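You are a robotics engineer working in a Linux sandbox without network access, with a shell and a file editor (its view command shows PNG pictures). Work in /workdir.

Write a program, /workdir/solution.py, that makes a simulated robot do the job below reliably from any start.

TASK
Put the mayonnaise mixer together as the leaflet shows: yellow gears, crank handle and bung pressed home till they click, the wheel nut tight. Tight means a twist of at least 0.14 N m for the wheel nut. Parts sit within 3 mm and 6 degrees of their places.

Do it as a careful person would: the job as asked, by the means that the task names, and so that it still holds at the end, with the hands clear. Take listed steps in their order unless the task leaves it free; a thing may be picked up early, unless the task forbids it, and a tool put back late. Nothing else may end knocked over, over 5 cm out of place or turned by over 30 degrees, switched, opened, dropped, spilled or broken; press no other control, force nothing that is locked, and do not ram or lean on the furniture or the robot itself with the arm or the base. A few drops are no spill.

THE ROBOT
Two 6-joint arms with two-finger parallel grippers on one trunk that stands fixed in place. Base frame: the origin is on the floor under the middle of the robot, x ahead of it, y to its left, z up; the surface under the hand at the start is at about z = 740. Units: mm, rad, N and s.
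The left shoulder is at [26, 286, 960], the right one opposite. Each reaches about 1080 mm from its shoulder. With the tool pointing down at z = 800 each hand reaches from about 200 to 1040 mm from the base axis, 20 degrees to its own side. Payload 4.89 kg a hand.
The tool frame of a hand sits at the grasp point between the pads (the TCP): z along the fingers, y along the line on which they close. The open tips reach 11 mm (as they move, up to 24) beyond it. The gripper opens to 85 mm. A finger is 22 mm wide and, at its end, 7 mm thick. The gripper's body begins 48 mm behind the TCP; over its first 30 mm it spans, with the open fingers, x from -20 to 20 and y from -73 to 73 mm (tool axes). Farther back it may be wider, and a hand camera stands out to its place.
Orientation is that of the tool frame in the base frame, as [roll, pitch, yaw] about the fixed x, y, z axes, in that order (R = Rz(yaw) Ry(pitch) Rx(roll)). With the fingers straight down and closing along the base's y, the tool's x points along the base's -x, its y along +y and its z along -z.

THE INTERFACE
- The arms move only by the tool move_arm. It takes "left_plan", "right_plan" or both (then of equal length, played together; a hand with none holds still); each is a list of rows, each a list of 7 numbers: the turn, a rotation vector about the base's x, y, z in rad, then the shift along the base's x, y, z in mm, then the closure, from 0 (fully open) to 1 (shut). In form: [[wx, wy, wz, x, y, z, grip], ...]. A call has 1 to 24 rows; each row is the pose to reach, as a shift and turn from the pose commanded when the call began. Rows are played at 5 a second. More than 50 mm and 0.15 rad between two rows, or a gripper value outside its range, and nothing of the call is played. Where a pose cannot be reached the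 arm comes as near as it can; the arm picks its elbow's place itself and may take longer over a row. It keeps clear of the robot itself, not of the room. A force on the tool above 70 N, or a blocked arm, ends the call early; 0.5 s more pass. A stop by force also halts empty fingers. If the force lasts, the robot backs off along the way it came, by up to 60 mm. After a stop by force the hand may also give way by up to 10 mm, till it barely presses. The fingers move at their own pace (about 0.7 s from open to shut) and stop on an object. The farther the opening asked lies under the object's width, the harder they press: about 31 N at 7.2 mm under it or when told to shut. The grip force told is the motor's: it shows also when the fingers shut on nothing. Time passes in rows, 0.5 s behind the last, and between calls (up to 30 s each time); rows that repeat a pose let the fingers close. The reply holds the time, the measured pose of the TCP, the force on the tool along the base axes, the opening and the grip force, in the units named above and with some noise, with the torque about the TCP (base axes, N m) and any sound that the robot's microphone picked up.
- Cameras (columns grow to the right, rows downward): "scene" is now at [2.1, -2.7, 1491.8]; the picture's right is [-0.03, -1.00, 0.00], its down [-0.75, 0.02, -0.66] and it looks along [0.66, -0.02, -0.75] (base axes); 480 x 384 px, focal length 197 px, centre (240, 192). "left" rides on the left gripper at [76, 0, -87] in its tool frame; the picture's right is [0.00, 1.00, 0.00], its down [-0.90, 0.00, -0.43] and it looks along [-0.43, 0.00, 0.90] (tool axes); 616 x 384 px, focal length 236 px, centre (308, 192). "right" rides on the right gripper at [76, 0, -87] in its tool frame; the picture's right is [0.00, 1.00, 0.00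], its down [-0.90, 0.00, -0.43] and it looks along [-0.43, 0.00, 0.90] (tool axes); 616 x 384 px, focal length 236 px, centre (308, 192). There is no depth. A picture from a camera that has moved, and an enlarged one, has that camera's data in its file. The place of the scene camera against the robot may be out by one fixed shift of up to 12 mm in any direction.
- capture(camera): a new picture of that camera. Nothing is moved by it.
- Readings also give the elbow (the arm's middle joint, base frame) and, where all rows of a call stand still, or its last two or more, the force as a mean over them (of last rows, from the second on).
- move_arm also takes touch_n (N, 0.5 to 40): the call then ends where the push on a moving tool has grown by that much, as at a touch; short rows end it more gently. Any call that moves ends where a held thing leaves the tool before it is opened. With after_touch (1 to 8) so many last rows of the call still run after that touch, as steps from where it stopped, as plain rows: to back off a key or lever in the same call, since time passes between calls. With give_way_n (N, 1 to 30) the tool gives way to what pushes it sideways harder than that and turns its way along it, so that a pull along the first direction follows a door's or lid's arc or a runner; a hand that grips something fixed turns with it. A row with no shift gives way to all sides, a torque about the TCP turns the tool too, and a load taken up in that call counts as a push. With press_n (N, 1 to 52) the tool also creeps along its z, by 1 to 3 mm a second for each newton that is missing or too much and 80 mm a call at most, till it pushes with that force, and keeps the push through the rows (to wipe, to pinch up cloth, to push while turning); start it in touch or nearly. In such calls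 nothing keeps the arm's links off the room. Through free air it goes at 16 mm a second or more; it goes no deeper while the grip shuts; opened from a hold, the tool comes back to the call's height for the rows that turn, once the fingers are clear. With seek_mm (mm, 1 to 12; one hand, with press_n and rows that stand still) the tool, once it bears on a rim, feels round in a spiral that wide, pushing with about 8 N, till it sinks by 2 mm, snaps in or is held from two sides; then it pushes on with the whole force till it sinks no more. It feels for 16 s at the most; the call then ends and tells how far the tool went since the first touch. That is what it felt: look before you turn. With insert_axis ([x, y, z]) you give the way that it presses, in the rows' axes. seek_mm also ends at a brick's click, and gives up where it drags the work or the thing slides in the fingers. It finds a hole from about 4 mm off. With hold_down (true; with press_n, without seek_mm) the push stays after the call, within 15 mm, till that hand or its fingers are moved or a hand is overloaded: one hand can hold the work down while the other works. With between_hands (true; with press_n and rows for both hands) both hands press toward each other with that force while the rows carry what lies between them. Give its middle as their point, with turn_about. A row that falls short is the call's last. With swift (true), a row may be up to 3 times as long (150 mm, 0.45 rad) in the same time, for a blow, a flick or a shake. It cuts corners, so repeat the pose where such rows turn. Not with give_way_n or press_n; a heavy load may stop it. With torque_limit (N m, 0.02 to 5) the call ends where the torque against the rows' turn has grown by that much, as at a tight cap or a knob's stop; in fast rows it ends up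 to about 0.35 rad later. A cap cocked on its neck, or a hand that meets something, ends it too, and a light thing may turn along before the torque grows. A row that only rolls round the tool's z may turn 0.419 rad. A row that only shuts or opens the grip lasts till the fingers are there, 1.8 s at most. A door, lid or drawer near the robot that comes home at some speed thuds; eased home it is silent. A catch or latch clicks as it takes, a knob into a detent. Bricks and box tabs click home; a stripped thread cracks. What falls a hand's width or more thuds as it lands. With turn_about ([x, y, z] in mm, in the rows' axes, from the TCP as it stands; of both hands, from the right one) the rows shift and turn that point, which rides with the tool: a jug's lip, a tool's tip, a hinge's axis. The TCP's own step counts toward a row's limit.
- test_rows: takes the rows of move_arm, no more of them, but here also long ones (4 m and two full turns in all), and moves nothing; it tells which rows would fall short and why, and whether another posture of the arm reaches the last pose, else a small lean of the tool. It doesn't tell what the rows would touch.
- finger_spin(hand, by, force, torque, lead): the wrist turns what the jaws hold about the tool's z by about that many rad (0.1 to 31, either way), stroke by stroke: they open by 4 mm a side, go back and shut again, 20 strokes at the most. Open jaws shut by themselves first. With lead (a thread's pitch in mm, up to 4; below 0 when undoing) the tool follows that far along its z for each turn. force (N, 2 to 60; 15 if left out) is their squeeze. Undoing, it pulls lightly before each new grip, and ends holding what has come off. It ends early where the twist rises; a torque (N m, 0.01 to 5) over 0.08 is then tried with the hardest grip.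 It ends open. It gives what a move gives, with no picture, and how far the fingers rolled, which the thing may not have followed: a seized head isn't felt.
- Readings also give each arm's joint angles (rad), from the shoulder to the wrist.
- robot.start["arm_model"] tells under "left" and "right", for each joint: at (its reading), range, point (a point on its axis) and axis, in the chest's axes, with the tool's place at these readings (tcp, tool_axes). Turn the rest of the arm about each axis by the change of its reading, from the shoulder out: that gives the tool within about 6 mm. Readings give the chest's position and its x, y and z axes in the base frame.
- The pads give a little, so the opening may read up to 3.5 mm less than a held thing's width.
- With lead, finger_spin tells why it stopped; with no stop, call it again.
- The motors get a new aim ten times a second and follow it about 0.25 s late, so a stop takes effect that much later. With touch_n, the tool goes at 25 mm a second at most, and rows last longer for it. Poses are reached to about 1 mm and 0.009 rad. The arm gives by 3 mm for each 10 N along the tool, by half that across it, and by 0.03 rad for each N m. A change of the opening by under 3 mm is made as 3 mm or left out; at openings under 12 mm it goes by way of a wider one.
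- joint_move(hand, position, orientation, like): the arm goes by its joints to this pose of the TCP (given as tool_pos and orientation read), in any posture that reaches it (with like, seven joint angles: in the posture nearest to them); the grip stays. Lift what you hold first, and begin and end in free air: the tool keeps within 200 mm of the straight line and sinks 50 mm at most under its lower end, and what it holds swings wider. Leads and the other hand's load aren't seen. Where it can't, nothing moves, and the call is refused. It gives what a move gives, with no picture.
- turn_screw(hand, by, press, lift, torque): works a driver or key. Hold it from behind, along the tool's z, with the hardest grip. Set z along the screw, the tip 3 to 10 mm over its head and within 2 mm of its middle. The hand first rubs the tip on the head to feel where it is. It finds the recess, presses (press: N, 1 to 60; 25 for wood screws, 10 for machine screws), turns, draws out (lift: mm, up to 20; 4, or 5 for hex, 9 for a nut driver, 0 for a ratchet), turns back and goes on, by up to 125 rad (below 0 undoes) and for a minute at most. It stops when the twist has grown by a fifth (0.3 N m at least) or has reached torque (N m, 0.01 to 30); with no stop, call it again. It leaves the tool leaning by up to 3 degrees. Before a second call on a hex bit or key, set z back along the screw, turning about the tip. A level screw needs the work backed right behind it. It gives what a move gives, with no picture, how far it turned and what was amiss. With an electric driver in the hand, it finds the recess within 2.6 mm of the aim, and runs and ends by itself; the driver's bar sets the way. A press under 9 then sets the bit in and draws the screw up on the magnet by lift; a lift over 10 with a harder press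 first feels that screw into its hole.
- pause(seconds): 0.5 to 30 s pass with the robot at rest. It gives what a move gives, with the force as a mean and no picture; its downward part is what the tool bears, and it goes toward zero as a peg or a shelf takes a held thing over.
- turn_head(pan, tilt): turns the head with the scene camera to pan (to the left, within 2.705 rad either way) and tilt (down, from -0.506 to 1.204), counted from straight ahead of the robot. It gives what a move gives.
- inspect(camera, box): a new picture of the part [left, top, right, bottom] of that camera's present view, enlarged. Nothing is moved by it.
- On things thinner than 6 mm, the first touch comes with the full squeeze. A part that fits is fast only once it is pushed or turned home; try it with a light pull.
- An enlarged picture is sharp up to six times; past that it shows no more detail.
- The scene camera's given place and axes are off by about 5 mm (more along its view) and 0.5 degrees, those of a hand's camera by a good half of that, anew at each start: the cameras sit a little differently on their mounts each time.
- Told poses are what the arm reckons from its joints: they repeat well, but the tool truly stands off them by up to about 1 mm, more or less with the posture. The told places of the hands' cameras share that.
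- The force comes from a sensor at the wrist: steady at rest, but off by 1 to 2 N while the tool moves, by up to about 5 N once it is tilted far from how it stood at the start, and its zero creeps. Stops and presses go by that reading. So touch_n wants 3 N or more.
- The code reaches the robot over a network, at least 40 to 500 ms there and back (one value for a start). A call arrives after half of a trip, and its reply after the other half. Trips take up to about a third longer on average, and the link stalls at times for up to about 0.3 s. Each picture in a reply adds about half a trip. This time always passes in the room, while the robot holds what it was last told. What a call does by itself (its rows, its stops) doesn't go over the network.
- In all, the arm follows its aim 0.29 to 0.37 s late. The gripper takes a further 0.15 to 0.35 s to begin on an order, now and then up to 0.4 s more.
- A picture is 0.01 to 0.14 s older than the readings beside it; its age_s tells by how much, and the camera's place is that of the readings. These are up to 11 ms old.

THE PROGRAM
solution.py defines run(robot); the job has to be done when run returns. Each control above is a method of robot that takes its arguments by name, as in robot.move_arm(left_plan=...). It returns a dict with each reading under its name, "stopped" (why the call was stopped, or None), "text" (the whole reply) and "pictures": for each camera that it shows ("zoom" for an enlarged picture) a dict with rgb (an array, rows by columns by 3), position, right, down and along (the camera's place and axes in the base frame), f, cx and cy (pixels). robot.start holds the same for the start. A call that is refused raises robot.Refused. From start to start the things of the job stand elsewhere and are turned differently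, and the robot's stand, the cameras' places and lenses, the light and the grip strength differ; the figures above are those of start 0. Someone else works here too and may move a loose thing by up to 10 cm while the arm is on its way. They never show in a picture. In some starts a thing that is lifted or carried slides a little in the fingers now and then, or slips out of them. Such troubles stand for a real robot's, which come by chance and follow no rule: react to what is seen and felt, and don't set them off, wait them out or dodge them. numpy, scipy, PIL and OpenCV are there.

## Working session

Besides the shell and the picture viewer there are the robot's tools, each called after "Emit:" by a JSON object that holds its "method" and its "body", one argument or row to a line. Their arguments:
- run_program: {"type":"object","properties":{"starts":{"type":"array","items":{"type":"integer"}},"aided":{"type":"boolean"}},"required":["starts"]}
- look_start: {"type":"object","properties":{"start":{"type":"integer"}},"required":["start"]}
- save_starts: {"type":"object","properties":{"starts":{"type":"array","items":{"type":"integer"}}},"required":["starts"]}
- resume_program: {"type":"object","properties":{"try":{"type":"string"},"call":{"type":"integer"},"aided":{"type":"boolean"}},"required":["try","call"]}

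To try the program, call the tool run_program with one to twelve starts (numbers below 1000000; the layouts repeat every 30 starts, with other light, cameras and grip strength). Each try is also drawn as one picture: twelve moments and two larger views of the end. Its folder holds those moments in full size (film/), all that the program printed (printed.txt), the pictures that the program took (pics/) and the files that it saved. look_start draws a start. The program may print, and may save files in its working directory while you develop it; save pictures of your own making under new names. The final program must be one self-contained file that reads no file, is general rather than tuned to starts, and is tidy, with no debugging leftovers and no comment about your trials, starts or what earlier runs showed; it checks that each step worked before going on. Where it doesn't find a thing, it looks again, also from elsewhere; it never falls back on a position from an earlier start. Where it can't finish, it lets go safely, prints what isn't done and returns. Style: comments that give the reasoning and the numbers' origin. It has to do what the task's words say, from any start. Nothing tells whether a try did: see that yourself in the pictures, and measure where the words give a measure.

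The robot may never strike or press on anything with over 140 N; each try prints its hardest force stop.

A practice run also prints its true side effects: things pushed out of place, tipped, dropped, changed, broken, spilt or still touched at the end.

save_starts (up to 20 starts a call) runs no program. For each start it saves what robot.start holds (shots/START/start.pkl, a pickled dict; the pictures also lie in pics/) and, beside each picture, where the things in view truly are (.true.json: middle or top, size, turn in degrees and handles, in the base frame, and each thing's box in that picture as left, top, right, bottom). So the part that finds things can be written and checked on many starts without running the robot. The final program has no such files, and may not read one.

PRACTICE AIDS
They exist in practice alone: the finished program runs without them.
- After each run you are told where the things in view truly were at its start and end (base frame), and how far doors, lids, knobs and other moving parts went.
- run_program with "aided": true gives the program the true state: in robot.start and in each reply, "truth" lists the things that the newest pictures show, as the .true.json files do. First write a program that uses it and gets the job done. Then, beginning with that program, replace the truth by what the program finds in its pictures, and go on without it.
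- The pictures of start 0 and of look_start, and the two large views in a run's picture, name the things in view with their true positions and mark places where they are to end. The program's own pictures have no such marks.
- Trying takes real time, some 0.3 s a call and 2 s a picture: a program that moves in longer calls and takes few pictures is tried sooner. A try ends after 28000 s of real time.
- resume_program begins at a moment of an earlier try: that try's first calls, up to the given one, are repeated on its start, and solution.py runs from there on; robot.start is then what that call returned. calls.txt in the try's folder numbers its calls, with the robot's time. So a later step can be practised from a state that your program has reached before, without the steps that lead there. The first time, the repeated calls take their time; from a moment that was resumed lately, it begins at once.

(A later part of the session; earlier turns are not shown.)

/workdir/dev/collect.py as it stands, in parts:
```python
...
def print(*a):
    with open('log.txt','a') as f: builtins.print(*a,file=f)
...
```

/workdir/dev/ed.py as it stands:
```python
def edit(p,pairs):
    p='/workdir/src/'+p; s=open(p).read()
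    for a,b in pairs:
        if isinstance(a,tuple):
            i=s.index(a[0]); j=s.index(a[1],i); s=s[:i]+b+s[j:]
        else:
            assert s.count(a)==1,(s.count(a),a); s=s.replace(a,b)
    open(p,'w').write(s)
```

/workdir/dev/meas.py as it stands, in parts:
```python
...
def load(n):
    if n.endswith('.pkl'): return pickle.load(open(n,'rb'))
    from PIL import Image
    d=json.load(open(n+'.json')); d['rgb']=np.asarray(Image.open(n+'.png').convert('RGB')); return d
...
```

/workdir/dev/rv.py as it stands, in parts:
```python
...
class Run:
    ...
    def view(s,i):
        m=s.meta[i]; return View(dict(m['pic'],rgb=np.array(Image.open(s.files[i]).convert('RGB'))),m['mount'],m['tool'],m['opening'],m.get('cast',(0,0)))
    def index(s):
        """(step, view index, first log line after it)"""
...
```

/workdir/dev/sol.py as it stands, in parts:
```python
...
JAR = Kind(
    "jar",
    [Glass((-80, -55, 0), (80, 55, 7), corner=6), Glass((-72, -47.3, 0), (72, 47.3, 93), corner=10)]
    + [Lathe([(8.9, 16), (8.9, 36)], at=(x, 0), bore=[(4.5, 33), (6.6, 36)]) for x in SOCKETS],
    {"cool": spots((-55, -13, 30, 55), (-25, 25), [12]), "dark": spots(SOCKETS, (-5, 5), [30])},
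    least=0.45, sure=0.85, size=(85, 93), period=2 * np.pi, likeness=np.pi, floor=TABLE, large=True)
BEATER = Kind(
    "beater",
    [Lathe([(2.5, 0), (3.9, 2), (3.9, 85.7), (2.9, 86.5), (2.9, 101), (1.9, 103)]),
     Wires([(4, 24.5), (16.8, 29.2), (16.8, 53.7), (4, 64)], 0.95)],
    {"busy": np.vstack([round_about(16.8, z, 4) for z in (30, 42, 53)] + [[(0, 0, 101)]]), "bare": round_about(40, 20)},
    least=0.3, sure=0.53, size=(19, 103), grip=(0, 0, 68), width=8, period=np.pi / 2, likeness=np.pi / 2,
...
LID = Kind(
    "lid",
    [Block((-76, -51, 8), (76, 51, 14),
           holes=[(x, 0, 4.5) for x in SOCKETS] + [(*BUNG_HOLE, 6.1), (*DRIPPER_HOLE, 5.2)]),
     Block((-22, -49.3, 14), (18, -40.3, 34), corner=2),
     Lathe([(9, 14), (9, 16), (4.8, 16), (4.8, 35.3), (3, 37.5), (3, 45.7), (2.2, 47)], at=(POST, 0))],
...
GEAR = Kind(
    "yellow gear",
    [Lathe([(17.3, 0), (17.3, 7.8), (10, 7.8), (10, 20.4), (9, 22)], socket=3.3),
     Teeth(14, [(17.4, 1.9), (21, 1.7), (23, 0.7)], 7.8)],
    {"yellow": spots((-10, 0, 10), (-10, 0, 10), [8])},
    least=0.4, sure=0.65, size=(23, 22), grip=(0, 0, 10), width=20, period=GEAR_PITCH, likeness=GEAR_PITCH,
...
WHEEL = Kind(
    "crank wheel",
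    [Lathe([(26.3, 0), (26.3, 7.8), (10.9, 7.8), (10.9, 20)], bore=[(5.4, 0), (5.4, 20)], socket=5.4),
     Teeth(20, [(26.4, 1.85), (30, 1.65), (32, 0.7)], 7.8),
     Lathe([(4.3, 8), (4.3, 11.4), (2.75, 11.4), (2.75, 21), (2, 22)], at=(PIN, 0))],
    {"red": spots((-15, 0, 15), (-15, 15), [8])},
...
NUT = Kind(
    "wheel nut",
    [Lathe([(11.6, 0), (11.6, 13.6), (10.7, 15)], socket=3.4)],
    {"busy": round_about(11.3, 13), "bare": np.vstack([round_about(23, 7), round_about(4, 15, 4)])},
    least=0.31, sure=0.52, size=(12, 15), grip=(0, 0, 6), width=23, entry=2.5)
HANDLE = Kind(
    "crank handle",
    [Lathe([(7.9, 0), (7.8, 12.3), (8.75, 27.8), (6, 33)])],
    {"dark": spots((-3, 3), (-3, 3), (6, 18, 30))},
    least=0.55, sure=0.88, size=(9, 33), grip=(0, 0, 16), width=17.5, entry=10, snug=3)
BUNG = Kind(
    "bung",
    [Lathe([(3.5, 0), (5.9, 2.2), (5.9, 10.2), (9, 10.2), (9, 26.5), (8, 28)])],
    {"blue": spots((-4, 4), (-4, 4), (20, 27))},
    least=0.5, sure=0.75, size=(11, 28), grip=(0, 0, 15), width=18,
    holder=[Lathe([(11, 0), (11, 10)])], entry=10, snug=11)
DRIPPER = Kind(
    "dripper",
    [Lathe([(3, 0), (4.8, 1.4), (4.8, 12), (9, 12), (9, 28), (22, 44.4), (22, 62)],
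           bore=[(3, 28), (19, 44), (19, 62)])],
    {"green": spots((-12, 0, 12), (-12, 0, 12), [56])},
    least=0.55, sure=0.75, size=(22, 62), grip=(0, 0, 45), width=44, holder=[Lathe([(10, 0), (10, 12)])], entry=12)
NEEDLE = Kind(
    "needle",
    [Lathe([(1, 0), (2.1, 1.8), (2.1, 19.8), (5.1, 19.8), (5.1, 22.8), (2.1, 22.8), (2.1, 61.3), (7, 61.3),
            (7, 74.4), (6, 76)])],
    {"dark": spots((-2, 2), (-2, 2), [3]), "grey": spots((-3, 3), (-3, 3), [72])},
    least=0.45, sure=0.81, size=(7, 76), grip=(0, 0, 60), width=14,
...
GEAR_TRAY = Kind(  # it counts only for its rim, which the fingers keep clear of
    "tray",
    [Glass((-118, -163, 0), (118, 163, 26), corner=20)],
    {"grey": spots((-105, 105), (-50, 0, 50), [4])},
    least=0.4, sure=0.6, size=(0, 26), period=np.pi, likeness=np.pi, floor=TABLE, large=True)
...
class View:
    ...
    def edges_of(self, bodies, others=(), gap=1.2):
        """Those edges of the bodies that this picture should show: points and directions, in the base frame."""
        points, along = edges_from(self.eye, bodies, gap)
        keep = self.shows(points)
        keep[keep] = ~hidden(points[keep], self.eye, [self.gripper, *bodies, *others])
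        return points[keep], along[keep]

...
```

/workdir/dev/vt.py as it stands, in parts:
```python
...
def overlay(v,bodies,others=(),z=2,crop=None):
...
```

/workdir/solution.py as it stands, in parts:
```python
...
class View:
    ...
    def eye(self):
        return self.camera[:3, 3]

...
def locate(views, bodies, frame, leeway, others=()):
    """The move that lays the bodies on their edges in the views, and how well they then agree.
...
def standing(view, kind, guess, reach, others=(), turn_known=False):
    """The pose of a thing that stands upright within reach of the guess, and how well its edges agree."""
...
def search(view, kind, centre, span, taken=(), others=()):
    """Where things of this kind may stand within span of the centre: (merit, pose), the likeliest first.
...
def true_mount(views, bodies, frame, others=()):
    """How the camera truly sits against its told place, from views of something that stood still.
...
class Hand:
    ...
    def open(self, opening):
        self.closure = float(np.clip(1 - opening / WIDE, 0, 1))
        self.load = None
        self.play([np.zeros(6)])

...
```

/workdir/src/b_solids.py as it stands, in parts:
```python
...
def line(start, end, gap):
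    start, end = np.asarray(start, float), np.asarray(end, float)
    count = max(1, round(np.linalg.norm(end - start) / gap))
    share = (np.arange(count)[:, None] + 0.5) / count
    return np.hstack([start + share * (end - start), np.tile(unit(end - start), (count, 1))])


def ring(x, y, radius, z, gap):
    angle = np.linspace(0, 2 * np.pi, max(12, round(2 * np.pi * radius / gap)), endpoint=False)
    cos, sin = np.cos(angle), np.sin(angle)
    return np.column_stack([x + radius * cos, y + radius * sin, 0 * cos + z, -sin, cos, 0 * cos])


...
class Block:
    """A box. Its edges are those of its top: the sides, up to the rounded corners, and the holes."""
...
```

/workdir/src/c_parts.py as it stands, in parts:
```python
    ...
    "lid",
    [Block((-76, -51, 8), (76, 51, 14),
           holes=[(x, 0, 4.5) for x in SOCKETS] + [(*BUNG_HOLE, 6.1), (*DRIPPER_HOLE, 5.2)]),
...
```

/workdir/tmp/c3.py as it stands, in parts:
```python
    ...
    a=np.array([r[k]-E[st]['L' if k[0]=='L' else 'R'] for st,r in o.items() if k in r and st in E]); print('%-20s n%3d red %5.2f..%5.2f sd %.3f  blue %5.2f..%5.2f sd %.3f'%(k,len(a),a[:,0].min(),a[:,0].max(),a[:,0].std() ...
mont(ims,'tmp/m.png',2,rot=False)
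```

```bash
cd /workdir && cat dev/rv.py dev/vt.py; cat src/g_debug.py; sed -n 1,400p src/d_vision.py
```

```text
"""views of a dev run"""
import pickle,glob,re,numpy as np
from PIL import Image
from vt import *
class Run:
    def __init__(s,d):
        s.d=d; s.meta=pickle.load(open(d+'/views.pkl','rb'))
        s.files=[f for f in sorted(glob.glob(d+'/pics/*.png')) if not f.split('/')[-1].startswith('000_')]
        s.lines=open(d+'/log.txt').read().split('\n')
    def view(s,i):
        m=s.meta[i]; return View(dict(m['pic'],rgb=np.array(Image.open(s.files[i]).convert('RGB'))),m['mount'],m['tool'],m['opening'],m.get('cast',(0,0)))
    def index(s):
        """(step, view index, first log line after it)"""
        out=[];step='';last=None
        for l in s.lines:
            if l.startswith('    #'): last=int(l.strip()[1:])
            elif l and l[0].isupper(): step=l
            elif l.strip() and last is not None and not l.strip().startswith('!'): out.append((step,last,l.strip())); last=None
        return out
import sys,os; sys.path.insert(0,'/workdir/dev')
exec(open('/workdir/dev/build.py').read())
from sol import *
import sol, data, pickle, glob, time
from mont import mont
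np.set_printoptions(precision=2,suppress=True,linewidth=160)
K={'mixer jar':JAR,'mixer beater':BEATER,'mixer lid':LID,'small gear':GEAR,'crank wheel':WHEEL,'wheel nut':NUT,'crank handle':HANDLE,'lid bung':BUNG,'oil dripper':DRIPPER,'dripper needle':NEEDLE}
def tool(m): return pose_of(m['pose'][0],axes=m['pose'][1])
def view(m,mount=np.eye(4)): return View(data.pic(m),mount,tool(m),m['width'])
def tpose(t): return pose_of([*t['centre'][:2],t['foot_top_z'][0]],np.radians(t['yaw']))
def truths(m,name): return [t for t in m['truth'] if t['name']==name]
def nearest(m,name): return min(truths(m,name),key=lambda t:np.linalg.norm(np.array(t['centre'][:2])-m['pose'][0][:2]))
def overlay(v,bodies,others=(),z=2,crop=None):
    a=v.rgb*min(3,235/np.percentile(v.rgb,99))
    im=cv2.resize(a.clip(0,255).astype('uint8'),None,fx=z,fy=z,interpolation=cv2.INTER_CUBIC)
    P,T=v.edges_of(bodies,others); allp=(v.project(P)+.5)*z-.5
    for p in allp: cv2.circle(im,(int(p[0]*16),int(p[1]*16)),14,(255,0,255),-1,cv2.LINE_AA,4)
    if crop and len(allp):
        c=(np.min(allp,0)+np.max(allp,0))/2; x=int(np.clip(c[0]-crop[0]/2,0,im.shape[1]-crop[0])); y=int(np.clip(c[1]-crop[1]/2,0,im.shape[0]-crop[1]))
        im=im[y:y+crop[1],x:x+crop[0]]
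    return np.ascontiguousarray(im)
import pickle  #D
np.set_printoptions(precision=2, suppress=True, linewidth=200, legacy="1.25")  #D
VIEWS = []  #D
def log(*a):  #D
    with open("log.txt", "a") as f: print(*a, file=f)  #D
def keep_view(view, picture, hand):  #D
    VIEWS.append(dict(pic={k: v for k, v in picture.items() if k != "rgb"}, tool=hand.pose, opening=hand.opening, mount=hand.mount, cast=hand.cast, load=hand.load and (hand.load.kind.name, hand.load.held), things=[(t.kind.name, t.pose, t.seated) for t in JOB[0].things]))  #D
    log("    #%d" % (len(VIEWS) - 1))  #D
def save_views():  #D
    pickle.dump(VIEWS, open("views.pkl", "wb"))  #D
EVIDENCE = []  #D
JOB = []  #D


# ------------------------------------------------------------------ pictures

class View:
    """A hand camera's picture, with the place of that camera and of its gripper."""

    def __init__(self, picture, mount, tool, opening, cast=(0, 0)):
        self.rgb = np.asarray(picture["rgb"], np.float32)
        self.f, self.centre = picture["f"], np.array([picture["cx"], picture["cy"]]) - 0.5
        axes = np.column_stack([picture[key] for key in ("right", "down", "along")])
        self.told = pose_of(picture["position"], axes=Rotation.from_matrix(axes).as_matrix())
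        self.camera = self.told @ mount
        self.gripper, self.tips = (gripper(opening), tool), apply(tool, [0, 0, fingertip(opening)])
        self.smooth = cv2.GaussianBlur(self.rgb, (0, 0), 0.8)
        self.cast, self.fields, self.colours = cast, {}, {}
        self.blind = np.zeros(self.rgb.shape[:2], np.uint8)
        for block in self.gripper[0]:
            corners = spots(*zip(np.maximum(block.low - 2, [-99, -99, -60]), block.high + 2))
            cv2.fillConvexPoly(self.blind, cv2.convexHull(self.project(apply(tool, corners)).astype(np.int32)), 1)

    @property
    def eye(self):
        return self.camera[:3, 3]

    def project(self, points):
        local = (points - self.eye) @ self.camera[:3, :3]
        return self.centre + self.f * local[..., :2] / np.maximum(local[..., 2:], 1.0)

    def shows(self, points):
        """Whether the points lie within the picture and, if they are below the fingertips, not behind the gripper."""
        pixels = self.project(points)
        within = np.all((pixels > 3) & (pixels < np.array(self.blind.shape[::-1]) - 4), axis=-1)
        return within & ((self.read(self.blind, pixels) == 0) | (points[..., 2] > self.tips[2] - 30))

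    def scale(self, point):
        """Pixels for each mm at that point."""
        return self.f / max((point - self.eye) @ self.camera[:3, 2], 1.0)

    def read(self, image, pixels):
        column = np.clip(np.rint(pixels[..., 0]).astype(int), 0, image.shape[1] - 1)
        row = np.clip(np.rint(pixels[..., 1]).astype(int), 0, image.shape[0] - 1)
        return image[row, column]

    def tints(self):
        """At each pixel the logarithms of red and of blue over green, which don't change with the light's strength."""
        levels = np.log(self.smooth + 4)
        return levels[..., ::2] - levels[..., 1:2]

    def cast_on_fingers(self, opening):
        """The picture's colour cast, from the grey fingers; the wood's glow alone tints them by 0.05 and -0.06."""
        across = np.outer((-1, 1), opening / 2 + np.arange(3, 8)).ravel()
        sides = apply(self.gripper[1], spots([11], across, fingertip(opening) - np.arange(6, 34, 2)))
        return np.median(self.read(self.tints(), self.project(sides)), axis=0) - (0.05, -0.06)

    def coloured(self, colour, points):
        """The share of the points (last axis but one) that show this colour.

        The bounds lie midway between the parts and the wood or the grey trays.
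        """
        if not self.colours:
            red, blue = np.moveaxis(self.tints() - self.cast, 2, 0)
            light = self.smooth.mean(axis=2)
            light /= cv2.blur(light, (101, 101)) + 1
            grey = (np.abs(red) < 0.16) & (np.abs(blue) < 0.35)
            blur = 1.2 * self.scale(points.reshape(-1, 3)[0])
            busy = cv2.GaussianBlur(np.abs(self.edge_field(0)) ** 2, (0, 0), blur)
            self.colours = {"busy": busy > 0.12, "calm": busy < 0.12, "bare": (busy < 0.12) & grey,
                            "yellow": (blue < -0.7) & (red > 0) & (red < 0.55), "red": red > 0.6,
                            "blue": blue - red > 0.28, "green": (red < -0.27) & (blue < -0.25),
                            "cool": red < 0.08, "grey": grey, "pale": grey & (light > 0.85),
                            "dark": (light < 0.75) & (np.abs(red) < 0.25) & (np.abs(blue) < 0.3)}
        return (self.read(self.colours[colour], self.project(points)) & self.shows(points)).mean(axis=-1)

    def edge_field(self, slack):
        """At each pixel the edge's doubled angle as a complex number, of size 1 for a clear edge.

        Contrast counts against the brightness nearby, so that shade and sun weigh alike, and
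        grain of any direction averages out. Edges are widened by `slack` pixels.
        """
        slack = round(2 * slack) / 2 if slack >= 0.75 else 0
        if 0 not in self.fields:
            image = cv2.GaussianBlur(self.rgb, (0, 0), 1.1)
            level = cv2.GaussianBlur(self.rgb.mean(axis=2), (0, 0), 3)[..., None] + 25
            slope = (cv2.Sobel(image, cv2.CV_32F, 1, 0) + 1j * cv2.Sobel(image, cv2.CV_32F, 0, 1)) / (8 * level)
            field = (slope ** 2).mean(axis=2)
            self.fields[0] = field / (np.abs(field) + 0.016 ** 2)  # 1.6 % a pixel is twice the grain
        if slack not in self.fields:
            real, imaginary = (cv2.GaussianBlur(np.ascontiguousarray(part), (0, 0), slack)
                               for part in (self.fields[0].real, self.fields[0].imag))
            field = (real + 1j * imaginary) * np.hypot(1, slack / 1.8)
            self.fields[slack] = field / np.maximum(np.abs(field), 1)
        return self.fields[slack]

    def edges_of(self, bodies, others=(), gap=1.2):
        """Those edges of the bodies that this picture should show: points and directions, in the base frame."""
        points, along = edges_from(self.eye, bodies, gap)
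        keep = self.shows(points)
        keep[keep] = ~hidden(points[keep], self.eye, [self.gripper, *bodies, *others])
        return points[keep], along[keep]

    def normals(self, points, along):
        way = unit(self.project(points + 0.1 * along) - self.project(points))
        return way[..., ::-1] * [1, -1]

    def agreement(self, points, along, slack):
        """How well edges of the picture lie on these (1: all do); leading axes hold rival poses."""
        normal = self.normals(points, along)
        wanted = (normal[..., 0] - 1j * normal[..., 1]) ** 2
        found = self.read(self.edge_field(slack), self.project(points))
        return ((found * wanted).real * self.shows(points)).mean(axis=-1)

    def misfits(self, points, along, reach):
        """For each point: the offset in pixels to the best edge within reach, that edge's weight,
        and the pixels that the point goes toward it for each mm along the base axes."""
        pixels, normal = self.project(points), self.normals(points, along)
        offsets = np.arange(-np.ceil(reach) - 1.5, np.ceil(reach) + 1.6, 0.5)
        profile = 0
        for aside in (-1.5, 0, 1.5):
            places = (pixels + aside * normal[:, ::-1] * [1, -1])[:, None] + offsets[:, None] * normal[:, None]
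            profile = profile + cv2.remap(self.smooth, places.astype(np.float32), None, cv2.INTER_CUBIC,
                                          borderMode=cv2.BORDER_REPLICATE) / 3
        slope = np.sqrt(((profile[:, 2:] - profile[:, :-2]) ** 2).mean(axis=2))
        slope /= profile.mean(axis=(1, 2))[:, None] + 25
        before, peak, after, offsets = slope[:, :-2], slope[:, 1:-1], slope[:, 2:], offsets[2:-2]
        strength = np.where((peak >= before) & (peak > after), peak ** 2 / (peak ** 2 + 0.03 ** 2), 0)
        best = np.arange(len(points)), (strength * np.exp(-(offsets / reach) ** 2)).argmax(axis=1)
        bend = np.minimum(before[best] - 2 * peak[best] + after[best], -1e-9)
        offset = offsets[best[1]] + 0.25 * np.clip((before[best] - after[best]) / bend, -1, 1)
        gain = np.stack([((self.project(points + step) - self.project(points - step)) * normal).sum(axis=1)
                         for step in 0.5 * np.eye(3)], axis=1)
        return offset, strength[best] / (1 + (offset / (0.4 * reach)) ** 2), gain


def edges_from(eye, bodies, gap):
    """The bodies' edges as points and directions, about `gap` apart as the eye sees them."""
    points, along = [], []
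    for solids, pose in bodies:
        local = np.vstack([edge for solid in solids for edge in solid.edges(apply(inverse(pose), eye), gap)])
        points.append(apply(pose, local[:, :3]))
        along.append(local[:, 3:] @ pose[:3, :3].T)
    points, along = np.vstack(points), np.vstack(along)
    seen_length = np.cumsum(np.linalg.norm(np.cross(along, unit(eye - points)), axis=1))
    keep = np.diff(np.floor(seen_length), prepend=-1) > 0
    return points[keep], along[keep]


def carried(moves, points, along):
    """Edges after a move, or after each of many."""
    turns = np.swapaxes(moves[..., :3, :3], -1, -2)
    return points @ turns + moves[..., None, :3, 3], along @ turns


def moved(move, bodies):
    return [(solids, move @ pose) for solids, pose in bodies]


def thinned(points, along, count):
    keep = np.unique(np.linspace(0, len(points) - 1, count).astype(int))
    return points[keep], along[keep]


# ------------------------------------------------------------------ finding things

FEWEST_EDGES = 25  # with fewer edge points in sight a thing counts as not seen


def scan(sights, frame, leeway):
    """The best step on ever finer grids, along those axes where the edges may be off by over 1 mm.

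    A sight is a view with the points and directions of the edges that it should show.
    """
    sights = [(view, *thinned(points, along, 300)) for view, points, along in sights]
    points = sights[0][1]
    squares = (apply(inverse(frame), points) ** 2).mean(axis=0)
    lever = np.concatenate([np.ones(3), np.sqrt(squares.sum() - squares)])
    step, span = np.zeros(6), leeway * lever
    while (span > 1).any():
        wide = span > 1
        pitch = max(0.6, (np.prod(2 * span[wide]) / 2500) ** (1 / wide.sum()))
        counts = (span / pitch).astype(int) * wide
        grid = step + np.array(list(itertools.product(*(range(-n, n + 1) for n in counts)))) * pitch / lever
        slack = 0.55 * pitch * sights[0][0].scale(points.mean(axis=0))
        scores = np.concatenate([agreement(sights, moves_in(frame, grid[k:k + 100]), slack)
                                 for k in range(0, len(grid), 100)])  # in batches, to spare memory
        step = grid[np.argmax(scores - 0.01 * ((grid / leeway) ** 2).sum(axis=1))]
        span = np.minimum(span, pitch if counts.any() else 0)
    return step


def agreement(sights, moves, slack):
    return np.mean([view.agreement(*carried(moves, points, along), slack) for view, points, along in sights], axis=0)


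def locate(views, bodies, frame, leeway, others=()):
    """The move that lays the bodies on their edges in the views, and how well they then agree.

    The leeway tells how far they may be off, along and about the frame's axes (two standard deviations).
    """
    leeway = np.maximum(leeway, 1e-5)
    sights = [(view, *view.edges_of(bodies, others)) for view in views]
    if any(len(points) < FEWEST_EDGES for _, points, _ in sights):
        return np.eye(4), 0.0
    step = scan(sights, frame, leeway)
    move = moves_in(frame, step)
    sights = [(view, *carried(inverse(move), *view.edges_of(moved(move, bodies), others))) for view in views]
    if any(len(points) < FEWEST_EDGES for _, points, _ in sights):
        return np.eye(4), 0.0
    for reach in (1.3, 1.0, 0.7, 0.7, 0.7):
        stiffness, pull = np.diag(4 / leeway ** 2), -4 * step / leeway ** 2
        for view, points, along in sights:
            points, along = carried(move, points, along)
            scale = view.scale(points.mean(axis=0))
            offset, weight, gain = view.misfits(points, along, max(2.0, reach * scale))
            # An edge is good to 0.2 mm and 0.4 pixels, and ten neighbouring points err alike.
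            weight = weight / (10 * ((0.2 * scale) ** 2 + 0.4 ** 2))
            pivot = (move @ frame)[:3, 3]
            levers = np.hstack([gain @ frame[:3, :3], np.cross(points - pivot, gain) @ frame[:3, :3]])
            stiffness += levers.T @ (levers * weight[:, None])
            pull += levers.T @ (weight * offset)
        step = step + np.linalg.solve(stiffness, pull)
        move = moves_in(frame, step)
    return move, float(agreement(sights, move, 0.25 * view.scale(points.mean(axis=0))))


def paintwork(view, kind, poses):
    """How far the picture has the kind's colours where it would have them at each of these poses."""
    return np.min([view.coloured(colour, carried(poses, points, points)[0])
                    for colour, points in kind.paint.items()], axis=0)


def truest_turn(view, kind, pose, others=()):
    """Of the turns at which the thing looks nearly the same, the one that the view speaks for.

    Each edge point speaks for a turn or against it, so that one which merely puts its telling
    feature out of sight gains nothing. Where the view doesn't tell, the pose stays as it is.
    """
    rivals = [pose @ pose_of(yaw=yaw) for yaw in np.arange(0, kind.period - 0.01, kind.likeness)]
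    edges = [view.edges_of([(kind.solids, rival)], others) for rival in rivals]
    counts = np.array([len(points) for points, _ in edges])
    if counts.min() < FEWEST_EDGES:
        return pose
    evidence = (np.array([view.agreement(*edge, 1) for edge in edges]) - 0.3) * counts / counts.max()
    evidence += [0.2 * paintwork(view, kind, rival) for rival in rivals]
    evidence[0] += 0.04  # the wheel's pin, the least such feature, counts 0.08; chance up to 0.03
    EVIDENCE[:] = [evidence]  #D
    return rivals[evidence.argmax()]


def standing(view, kind, guess, reach, others=(), turn_known=False):
    """The pose of a thing that stands upright within reach of the guess, and how well its edges agree."""
    pose, score, solids = guess, 0.0, [*kind.solids, *kind.holder]
    for spin in (0.25 if kind.large else kind.likeness / 2, kind.likeness / 20):
        frame = pose @ inverse(kind.rest)
        move, score = locate([view], [(solids, pose)], frame, (reach, reach, 0, 0, 0, spin), others)
        pose, reach = move @ pose, 1.0
        if score and kind.period > kind.likeness and not turn_known:
            pose = truest_turn(view, kind, pose, others)
    return pose, score


def search(view, kind, centre, span, taken=(), others=()):
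    """Where things of this kind may stand within span of the centre: (merit, pose), the likeliest first.

    The merit is the edges' agreement and up to 0.3 more for the colours.
    Places with the wrong colours drop out at once, and so do those taken, given as (middle, radius).
    """
    solids = [*kind.solids, *kind.holder]
    pitch, spin = (4.0, 0.09) if kind.large else (2.0, 3.6 / kind.size[0])
    yaws = np.arange(0, kind.period if kind.large else max(kind.likeness, 0.01), spin)
    tile = 64  # over this width the outline that the eye sees hardly changes
    inner = spots(*[np.arange(0, tile, pitch) - tile / 2] * 2, [0])
    steps = np.arange(-np.ceil(span / tile - 0.5), np.ceil(span / tile - 0.5) + 1) * tile
    rough = []
    for middle in spots(centre[0] + steps, centre[1] + steps, [kind.floor]):
        places = middle + inner
        for place, radius in taken:
            places = places[np.linalg.norm(places[:, :2] - place, axis=1) > radius]
        for yaw in yaws if view.shows(places).any() else ():
            poses = np.tile(pose_of(yaw=yaw) @ kind.rest, (len(places), 1, 1))
            poses[:, :3, 3] += places
            paint = paintwork(view, kind, poses)
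            if paint.max() > 0.5:
                poses, paint = poses[paint > 0.5], paint[paint > 0.5]
                eye = apply(inverse(pose_of(middle, yaw) @ kind.rest), view.eye)
                points, along = thinned(*edges_from(eye, [(solids, np.eye(4))], 2.0), 150)
                seen = ~hidden(points, eye, [(solids, np.eye(4))])
                merit = 0.3 * paint + view.agreement(*carried(poses, points[seen], along[seen]),
                                                     0.55 * pitch * view.scale(middle))
                rough.append((merit.max(), poses[merit.argmax()]))
    found = []
    for _, guess in distinct(rough)[:4]:
        pose, score = standing(view, kind, guess, pitch + 2, others)
        points = edges_from(view.eye, [(solids, pose)], 4.0)[0]
        in_sight = np.mean(view.shows(points) & ~hidden(points, view.eye, others))
        found.append((score * np.sqrt(in_sight) + 0.3 * paintwork(view, kind, pose), pose))
    return distinct(found)


def freely(views, kind, guess, lean, others=()):
    """The pose of a part that may be off the guess in every way, from views from two sides, and how well it agrees."""
    pose, score = guess, 0.0
    rough = (6, 6, max(6, 0.6 * lean * kind.size[1]), lean, lean, 0)
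    for leeway in (rough, (1.5, 1.5, 1.5, lean / 3, lean / 3, kind.likeness / 2)):
        move, score = locate(views, [(kind.solids, pose)], pose @ pose_of([0, 0, kind.size[1] / 2]), leeway, others)
        pose = move @ pose
    return truest_turn(views[-1], kind, pose, others) if kind.period > kind.likeness else pose, score


def distinct(finds):
    """Of finds (merit, pose) the best at each place, in order of merit."""
    kept = []
    for merit, pose in sorted(finds, key=lambda find: -find[0]):
        if all(apart(pose, other) > 15 for _, other in kept):
            kept.append((merit, pose))
    return kept


def true_mount(views, bodies, frame, others=()):
    """How the camera truly sits against its told place, from views of something that stood still.

    A wrong mount puts the thing elsewhere in each view; the right one makes them all agree.
    Gives the mount, the move of the bodies and the largest misfit of a view, in mm.
    """
    def take(values):  # the mount counts in units of the errors that the task states: 3 mm and 0.3 degrees
        mount = moves_in(np.eye(4), values[:6] * [3, 3, 3, 0.005, 0.005, 0.005])
        for view in views:
            view.camera = view.told @ mount
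        return mount, moves_in(frame, [values[6], values[7], 0, 0, 0, values[8] / 60])

    def misfits(values):
        move = take(values)[1]
        return [((view.project(apply(move, points)) - pixels) * normal).sum(axis=1)
                for view, points, pixels, normal in marks]

    values = np.zeros(9)
    for leeways in ([(16, 16, 0, 0, 0, 0.05), (2, 2, 9, 0, 0, 0.01)], [(1, 1, 1, 0, 0, 0.01)]):
        marks = []
        for view in views:
            move = take(values)[1]
            for leeway in leeways:
                move = locate([view], moved(move, bodies), move @ frame, leeway, others)[0] @ move
            points, along = view.edges_of(moved(move, bodies), others)
            if len(points) < FEWEST_EDGES:
                return np.eye(4), np.eye(4), np.inf
            offset, weight, _ = view.misfits(points, along, 2.5)
            normal = view.normals(points, along)
            marks.append((view, apply(inverse(move), points), view.project(points) + normal * offset[:, None],
                          normal * np.sqrt(weight)[:, None] / view.scale(frame[:3, 3])))
        values = least_squares(lambda guess: np.concatenate([*misfits(guess), 2 * guess[:6]]), values).x
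    return *take(values), max(float(np.sqrt(np.mean(misfit ** 2))) for misfit in misfits(values))
```

```bash
cd /workdir && cat > dev/ov81.py <<'E'
import sys; sys.path.insert(0,'/workdir/dev')
from rv import *
KK={k.name:k for k in (JAR,BEATER,LID,GEAR,WHEEL,NUT,HANDLE,BUNG,DRIPPER,NEEDLE,GEAR_TRAY)}
r=Run('runs/034_start81'); ims=[]
for i in (62,63):
    v=r.view(i); m=r.meta[i]
    th=[(KK[n].solids,p,s,n) for n,p,s in m['things']]
    shown=[(a,p) for a,p,s,n in th if s and n!='jar']; others=[(a,p) for a,p,s,n in th if not(s and n!='jar')]
    print(i,v.rgb.shape,len(v.edges_of(shown,others)[0]),m['tool'][:3,3],[ (n,p[:2,3]) for a,p,s,n in th if n=='lid'])
    ims.append(overlay(v,shown,others,z=1.5))
cv2.imwrite('tmp/m.png',np.vstack(ims)[...,::-1])
E
python dev/ov81.py
```

```text
62 (384, 616, 3) 218 [ 696.9 -108.4  961.3] [('lid', array([697.71, -48.97]))]
63 (384, 616, 3) 153 [ 697.5 -107.8  917.6] [('lid', array([697.69, -49.15]))]
```

View /workdir/tmp/m.png

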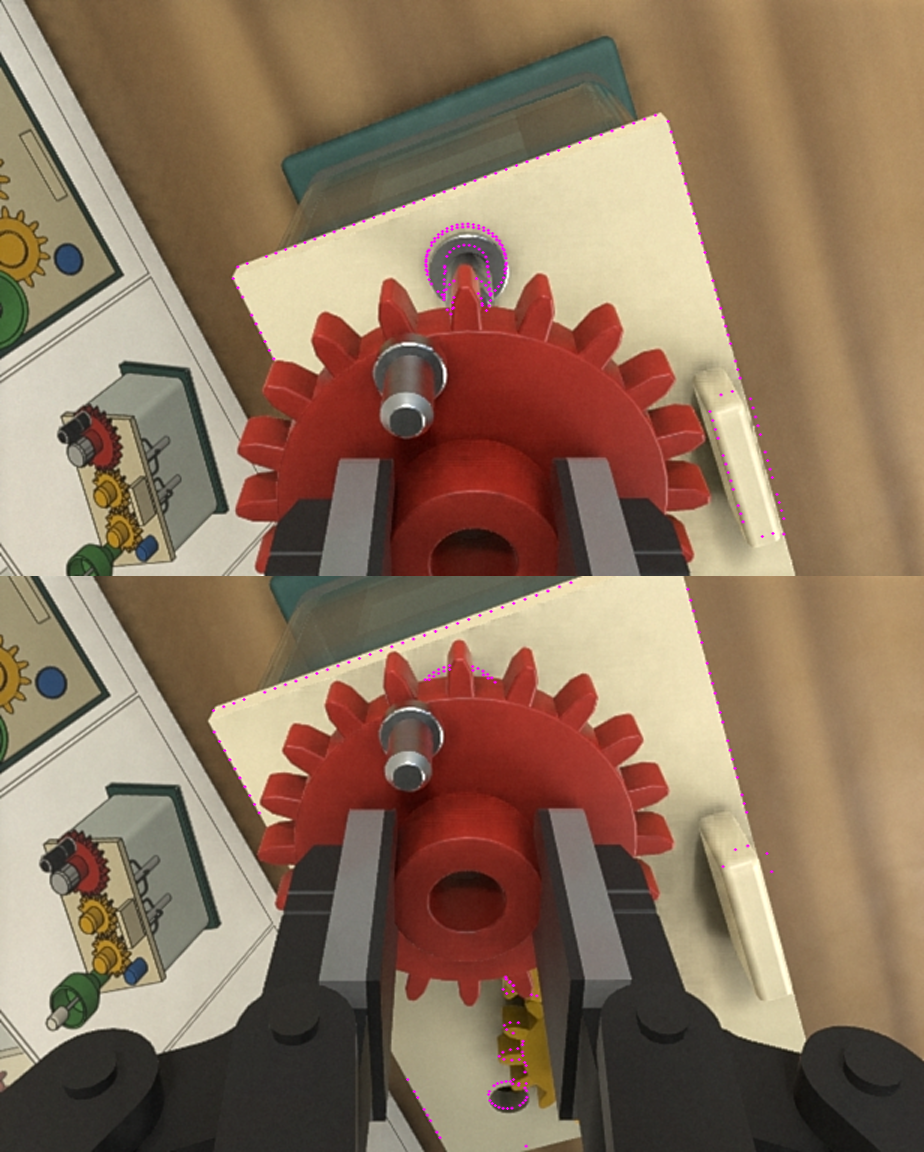

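```bash
cd /workdir && cat src/b_solids.py
```

```text
# ------------------------------------------------------------------ solids
# A solid tells which points lie inside it (for what hides what) and gives its edges as
# an eye sees them: rows of point and direction, one for every `gap` mm.

SKIN = 0.3  # solids count as this much smaller, so that they don't hide their own edges


def line(start, end, gap):
    start, end = np.asarray(start, float), np.asarray(end, float)
    count = max(1, round(np.linalg.norm(end - start) / gap))
    share = (np.arange(count)[:, None] + 0.5) / count
    return np.hstack([start + share * (end - start), np.tile(unit(end - start), (count, 1))])


def ring(x, y, radius, z, gap):
    angle = np.linspace(0, 2 * np.pi, max(12, round(2 * np.pi * radius / gap)), endpoint=False)
    cos, sin = np.cos(angle), np.sin(angle)
    return np.column_stack([x + radius * cos, y + radius * sin, 0 * cos + z, -sin, cos, 0 * cos])


class Lathe:
    """A turned solid, with (radius, height) corners from foot to top; socket is the radius of a hole in its foot."""

    def __init__(self, outline, at=(0, 0), bore=(), socket=0.0):
        self.outline, self.at, self.bore = np.array(outline, float), at, np.array(bore, float)
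        self.rings, self.socket = [*outline, *bore[-1:]], socket

    def inside(self, points):
        radius, z = np.hypot(points[..., 0] - self.at[0], points[..., 1] - self.at[1]), points[..., 2]
        radii, heights = self.outline.T
        solid = (z > heights[0] + SKIN) & (z < heights[-1] - SKIN) & (radius < np.interp(z, heights, radii) - SKIN)
        if len(self.bore):
            solid &= radius > np.interp(z, self.bore[:, 1], self.bore[:, 0]) + SKIN
        return solid

    def edges(self, eye, gap):
        found = [ring(*self.at, radius, z, gap) for radius, z in self.rings]
        if self.socket and eye[2] < 0:
            found.append(ring(*self.at, self.socket, 0, gap))
        offset = eye[:2] - self.at
        for (r0, z0), (r1, z1) in zip(self.outline, self.outline[1:]):
            if z1 - z0 < 3:
                continue
            # A cone's flanks lie where the line of sight touches it.
            reach = (r0 + (r1 - r0) / (z1 - z0) * (eye[2] - z0)) / max(np.hypot(*offset), 1e-6)
            for side in (-1, 1) if abs(reach) < 0.95 else ():
                angle = np.arctan2(offset[1], offset[0]) + side * np.arccos(reach)
                way = np.array([np.cos(angle), np.sin(angle)])
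                found.append(line([*(self.at + r0 * way), z0], [*(self.at + r1 * way), z1], gap))
        return found


class Block:
    """A box. Its edges are those of its top: the sides, up to the rounded corners, and the holes."""

    def __init__(self, low, high, corner=1.0, holes=()):
        self.low, self.high = np.array(low, float), np.array(high, float)
        self.corner, self.holes = corner, holes

    def inside(self, points):
        return np.all((points > self.low + SKIN) & (points < self.high - SKIN), axis=-1)

    def distance(self, points):
        return np.linalg.norm(points - np.clip(points, self.low, self.high), axis=-1)

    def edges(self, eye, gap):
        (x0, y0, _), (x1, y1, z), cut = self.low, self.high, self.corner
        return ([line([x0 + cut, y, z], [x1 - cut, y, z], 2 * gap) for y in (y0, y1)]
                + [line([x, y0 + cut, z], [x, y1 - cut, z], 2 * gap) for x in (x0, x1)]
                + [ring(x, y, radius, z, gap) for x, y, radius in self.holes])


class Glass(Block):
    """A box that hides nothing."""

    def inside(self, points):
        return np.zeros(points.shape[:-1], bool)


class Teeth:
    """Gear teeth, one of them along x; flank gives (radius, half width) from root to tip."""

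    def __init__(self, count, flank, top):
        self.pitch, self.flank, self.top = 2 * np.pi / count, np.array(flank, float), top
        outline = [(r, -w) for r, w in flank] + [(r, w) for r, w in flank[::-1]]
        tooth = np.vstack([line([*a, top], [*b, top], 1.6) for a, b in zip(outline, outline[1:])])
        turns = [turn([0, 0, k * self.pitch]).T for k in range(count)]
        self.samples = np.vstack([np.hstack([tooth[:, :3] @ t, tooth[:, 3:] @ t]) for t in turns])

    def inside(self, points):
        radius, z = np.hypot(points[..., 0], points[..., 1]), points[..., 2]
        across = radius * np.abs(wrap(np.arctan2(points[..., 1], points[..., 0]), self.pitch))
        return (z > 0) & (z < self.top - SKIN) & (across < np.interp(radius, *self.flank.T, right=0) - SKIN)

    def edges(self, eye, gap):
        return [self.samples if eye[2] > 0 else self.samples * [1, 1, 0, 1, 1, 1]]


class Wires:
    """Four wire hoops round a shaft; path gives a hoop's middle line as (radius, height)."""

    def __init__(self, path, radius):
        self.radius = radius
        self.hoops = [np.array([[r * c, r * s, z] for r, z in path]) for c, s in ((1, 0), (0, 1), (-1, 0), (0, -1))]

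    def inside(self, points):
        return np.zeros(points.shape[:-1], bool)

    def edges(self, eye, gap):
        found = []
        for hoop in self.hoops:
            for start, end in zip(hoop, hoop[1:]):
                along = unit(end - start)
                across = self.radius * unit(np.cross(along, eye - start))
                found += [line(start + 2 * along + side, end - 2 * along + side, gap) for side in (across, -across)]
        return found


def hidden(points, eye, bodies):
    """Which of the points one of the bodies, each given as (solids, pose), hides from the eye."""
    steps = np.cumsum(np.linspace(0.5, 2.5, 90))  # to 135 mm; finest where a thing hides its own edges
    ways, blocked = unit(eye - points), np.zeros(len(points), bool)
    for solids, pose in (body for body in bodies if body[0]):
        starts, local_ways = apply(inverse(pose), points[~blocked]), ways[~blocked] @ pose[:3, :3]
        rays = (starts[:, None] + local_ways[:, None] * steps[:, None]).astype(np.float32)
        blocked[~blocked] = np.any([solid.inside(rays).any(axis=1) for solid in solids], axis=0)
    return blocked
```

```bash
cd /workdir && python - <<'E'
import sys; sys.path.insert(0,'dev')
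from ed import edit
edit('b_solids.py',[
('''    """A box. Its edges are those of its top: the sides, up to the rounded corners, and the holes."""

    def __init__(self, low, high, corner=1.0, holes=()):
        self.low, self.high = np.array(low, float), np.array(high, float)
        self.corner, self.holes = corner, holes
''','''    """A box. Its edges are the sides of its top, up to the rounded corners."""

    def __init__(self, low, high, corner=1.0):
        self.low, self.high, self.corner = np.array(low, float), np.array(high, float), corner
'''),
('''    def edges(self, eye, gap):
        (x0, y0, _), (x1, y1, z), cut = self.low, self.high, self.corner
        return ([line([x0 + cut, y, z], [x1 - cut, y, z], 2 * gap) for y in (y0, y1)]
                + [line([x, y0 + cut, z], [x, y1 - cut, z], 2 * gap) for x in (x0, x1)]
                + [ring(x, y, radius, z, gap) for x, y, radius in self.holes])
''','''    def sides(self, z, gap):
        (x0, y0, _), (x1, y1, _), cut = self.low, self.high, self.corner
        return ([line([x0 + cut, y, z], [x1 - cut, y, z], 2 * gap) for y in (y0, y1)]
                + [line([x, y0 + cut, z], [x, y1 - cut, z], 2 * gap) for x in (x0, x1)])

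    def edges(self, eye, gap):
        return self.sides(self.high[2], gap)


class Plate(Block):
    """A thin box with holes. Where a side faces the eye, its lower edge is the clearer one, so it counts too."""

    def __init__(self, low, high, holes):
        super().__init__(low, high)
        self.holes = holes

    def edges(self, eye, gap):
        facing = (eye[1] < self.low[1], eye[1] > self.high[1], eye[0] < self.low[0], eye[0] > self.high[0])
        return [*super().edges(eye, gap), *itertools.compress(self.sides(self.low[2], gap), facing),
                *(ring(x, y, radius, self.high[2], gap) for x, y, radius in self.holes)]
''')])
edit('c_parts.py',[("    [Block((-76, -51, 8), (76, 51, 14),","    [Plate((-76, -51, 8), (76, 51, 14),")])
E
cat dev/build.py; cat > dev/plate.py <<'E'
"""old against new lid model on saved views: scatter of the lid's estimate at the seat"""
import sys; sys.path.insert(0,'/workdir/dev')
from rv import *
KK={k.name:k for k in (JAR,BEATER,LID,GEAR,WHEEL,NUT,HANDLE,BUNG,DRIPPER,NEEDLE,GEAR_TRAY)}
new_edges=Plate.edges
def old_edges(s,eye,gap): return [*Block.edges(s,eye,gap),*(ring(x,y,r,s.high[2],gap) for x,y,r in s.holes)]
mode=sys.argv[1]; out={}
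Plate.edges=old_edges if mode=='old' else new_edges
if len(sys.argv)>3: LID.solids[0].low[2]=float(sys.argv[3])
for d in sorted(glob.glob('runs/'+sys.argv[2]+'_start*')):
    r=Run(d); idx=r.index()
    cal=[i for s,i,l in idx if l.startswith('calib right')][-1]
    views=[r.view(i) for i in range(cal-4,cal+1)]
    th=[(KK[n].solids,p,s,n) for n,p,s in r.meta[cal]['things']]
    lid=[(a,p) for a,p,s,n in th if n=='lid']
    mount,move,mis=true_mount(views,lid,lid[0][1],[(a,p) for a,p,s,n in th if n!='lid'])
    rows=[]
    for s,i,l in idx:
        if i<=cal or not l.startswith(('mixer','grip ')): continue
        m=r.meta[i]
        if any(n=='hand' for n,p,_ in m['things']) or abs(m['mount']-r.meta[cal+1]['mount']).max()>1e-6: continue
        m['mount_old']=m['mount']; v=r.view(i); v.camera=v.told@mount
        th=[(KK[n].solids,p,s_,n) for n,p,s_ in m['things']]
        shown=[(a,p) for a,p,s_,n in th if s_ and n!='jar']; others=[(a,p) for a,p,s_,n in th if not(s_ and n!='jar')]
        lp=[p for a,p,s_,n in th if n=='lid'][0]
        reach=3 if l.startswith('grip') else 7
        mv,sc=locate([v],shown,lp,(reach,reach,0,0,0,reach/70),others)
        rows.append((s,i,l[:4],sc,mv@lp,m['tool'][:3,3],m['load'] is not None))
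    out[d]=(mis,mount,rows)
pickle.dump(out,open('tmp/plate_%s_%s.pkl'%(mode+''.join(sys.argv[3:]),sys.argv[2]),'wb'))
E
python dev/build.py >/dev/null; (time python dev/plate.py old 034) 2>&1 | tail -4 & (python dev/plate.py new 034 2>&1 | tail -4); wait; cp keep/sol_034_final.py solution.py
```

```text
import glob,sys
s=''.join(open(f).read() for f in sorted(glob.glob('/workdir/src/*.py')))
open('/workdir/dev/sol.py','w').write(s)
if sys.argv[0].endswith('build.py'):
    if 'final' in sys.argv: s=''.join(l for l in s.splitlines(True) if not l.rstrip().endswith('#D'))
    if 'inject' in sys.argv: s+=open('/workdir/dev/inject.py').read()
    compile(s,'solution.py','exec'); open('/workdir/solution.py','w').write(s)

real	2m15.419s
user	2m12.633s
sys	0m0.627s
```

```bash
cd /workdir && cat > dev/plate2.py <<'E'
import sys,pickle,numpy as np
np.set_printoptions(precision=2,suppress=True,linewidth=200)
for tag in sys.argv[1:]:
    o=pickle.load(open('tmp/plate_%s.pkl'%tag,'rb')); E=[];S=[];M=[];big=[]
    for d,(mis,mount,rows) in o.items():
        rows=[r for r in rows if r[3]>0.3 and r[6]]
        M.append(mis)
        for step in dict.fromkeys(r[0] for r in rows):
            rs=[r for r in rows if r[0]==step]
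            # first sight view against first line-up view, at the seat
            a=[r for r in rs if r[2]=='mixe'][:1]; b=[r for r in rs if r[2]=='grip'][:1]
            if a and b:
                seat=np.array([*b[0][5][:2],845,1]); l=np.linalg.inv(b[0][4])@seat
                e=np.linalg.norm((a[0][4]@l-seat)[:2]); E.append(e)
                if e>1: big.append((d[-2:],step[:11],round(e,1)))
        S+=[r[3] for r in rows]
    E=np.array(E); print(tag,'n',len(E),'rms',np.sqrt((E**2).mean()).round(2),'pcts',np.percentile(E,[50,90,97,100]),'score',np.percentile(S,[0,5,50]),'misfit',np.percentile(M,[50,100]),big)
E
python dev/plate2.py old_034 new_034
```

```text
old_034 n 95 rms 0.5 pcts [0.27 0.76 1.1  1.96] score [0.55 0.59 0.68] misfit [0.2  0.39] [('78', 'FIRST GEAR', np.float64(1.0)), ('78', 'CRANK WHEEL', np.float64(2.0)), ('81', 'CRANK WHEEL', np.float64(1.8)), ('85', 'CRANK WHEEL', np.float64(1.5))]
new_034 n 95 rms 0.38 pcts [0.27 0.54 0.9  1.08] score [0.55 0.6  0.7 ] misfit [0.2  0.39] [('80', 'BUNG', np.float64(1.1))]
```

```bash
cd /workdir; cat > dev/plate3.py <<'E'
"""old against new lid model: survey merit, left calibration, confirm and held scores"""
import sys; sys.path.insert(0,'/workdir/dev')
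from rv import *
KK={k.name:k for k in (JAR,BEATER,LID,GEAR,WHEEL,NUT,HANDLE,BUNG,DRIPPER,NEEDLE,GEAR_TRAY)}
new_edges=Plate.edges
def old_edges(s,eye,gap): return [*Block.edges(s,eye,gap),*(ring(x,y,r,s.high[2],gap) for x,y,r in s.holes)]
for d in sorted(glob.glob('runs/'+sys.argv[1]+'_start*')):
    r=Run(d); idx=r.index(); txt=[]
    for e in (old_edges,new_edges):
        Plate.edges=e
        f=search(r.view(0),LID,np.array([670,340.]),220)
        cal=[i for s,i,l in idx if l.startswith('calib left')][0]
        views=[r.view(i) for i in range(cal-4,cal+1)]
        mount,move,mis=true_mount(views,[(LID.solids,f[0][1])],f[0][1])
        sc=[]
        for s,i,l in idx:
            if s=='LID' and l.startswith(('confirm lid','pre ')):
                v=r.view(i); v.camera=v.told@mount
                p=[p for n,p,_ in r.meta[i]['things'] if n=='lid'][0]
                sc.append(round(standing(v,LID,p,10 if l[0]=='c' else 2.5,turn_known=l[0]!='c')[1],2))
        txt.append('%.2f/%.2f mis %.2f %s %s'%(f[0][0],f[1][0] if len(f)>1 else 0,mis,mount[:3,3].round(1),sc[:2]))
    print(d[-3:],' | '.join(txt),flush=True)
E
(python dev/plate.py old 028; python dev/plate3.py 028) 2>&1 | sed 's/np.float64//g' | tail -14 & (python dev/plate.py new 028 2>&1 | tail -4); wait; python dev/plate2.py old_028 new_028 | sed 's/np.float64//g'; cmp solution.py keep/sol_034_final.py
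```

```text
156 1.06/0.62 mis 0.20 [-0.5 -1.7 -3.7] [0.94, 0.91] | 1.09/0.61 mis 0.19 [-0.5 -1.7 -3.7] [0.95, 0.9]
162 1.10/0.61 mis 0.20 [ 0.6  1.2 -2.9] [0.74, 0.73] | 1.12/0.67 mis 0.20 [ 0.6  1.2 -2.9] [0.74, 0.73]
180 1.09/0.65 mis 0.23 [-0.8  0.2 -5. ] [0.79, 0.69] | 1.10/0.70 mis 0.23 [-0.8  0.2 -5. ] [0.79, 0.69]
181 1.00/0.53 mis 0.19 [-0.1 -0.7  1.6] [0.9, 0.89] | 1.02/0.58 mis 0.19 [-0.1 -0.7  1.6] [0.89, 0.88]
182 1.00/0.56 mis 0.20 [-3.9  1.5  3.3] [0.93, 0.88] | 1.02/0.57 mis 0.20 [-3.9  1.5  3.3] [0.93, 0.88]
186 1.12/0.59 mis 0.20 [0.9 1.6 2.6] [0.94, 0.89] | 1.13/0.68 mis 0.20 [0.9 1.6 2.6] [0.95, 0.88]
187 1.11/0.62 mis 0.21 [-1.  -0.9 -5. ] [0.85, 0.71] | 1.12/0.68 mis 0.21 [-1.  -0.9 -5. ] [0.86, 0.71]
189 1.09/0.64 mis 0.20 [-0.2  2.4  2.7] [0.92, 0.88] | 1.10/0.66 mis 0.20 [-0.2  2.4  2.7] [0.92, 0.88]
190 1.06/0.57 mis 0.18 [-1.5  2.3  5.9] [0.77, 0.75] | 1.09/0.64 mis 0.18 [-1.5  2.3  5.9] [0.77, 0.75]
191 1.07/0.64 mis 0.27 [-1.  -0.8 -0.5] [0.79, 0.72] | 1.08/0.69 mis 0.27 [-1.  -0.7 -0.5] [0.79, 0.72]
192 1.06/0.56 mis 0.21 [ 0.1 -0.2  0.4] [0.82, 0.72] | 1.07/0.61 mis 0.21 [ 0.1 -0.2  0.5] [0.82, 0.72]
211 1.01/0.66 mis 0.20 [-0.5  1.7 -6.1] [0.92, 0.9] | 1.03/0.55 mis 0.20 [-0.5  1.7 -6.2] [0.91, 0.89]
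old_028 n 95 rms 0.5 pcts [0.28 0.65 1.41 1.92] score [0.49 0.57 0.68] misfit [0.22 0.28] [('80', 'BUNG', (1.1)), ('86', 'DRIPPER', (1.6)), ('89', 'DRIPPER', (1.8)), ('90', 'CRANK WHEEL', (1.9)), ('11', 'DRIPPER', (1.4))]
new_028 n 95 rms 0.36 pcts [0.26 0.55 0.78 1.08] score [0.49 0.58 0.69] misfit [0.22 0.28] [('80', 'BUNG', (1.1))]
```

```bash
cd /workdir && python dev/build.py
```

```text
(no output)
```

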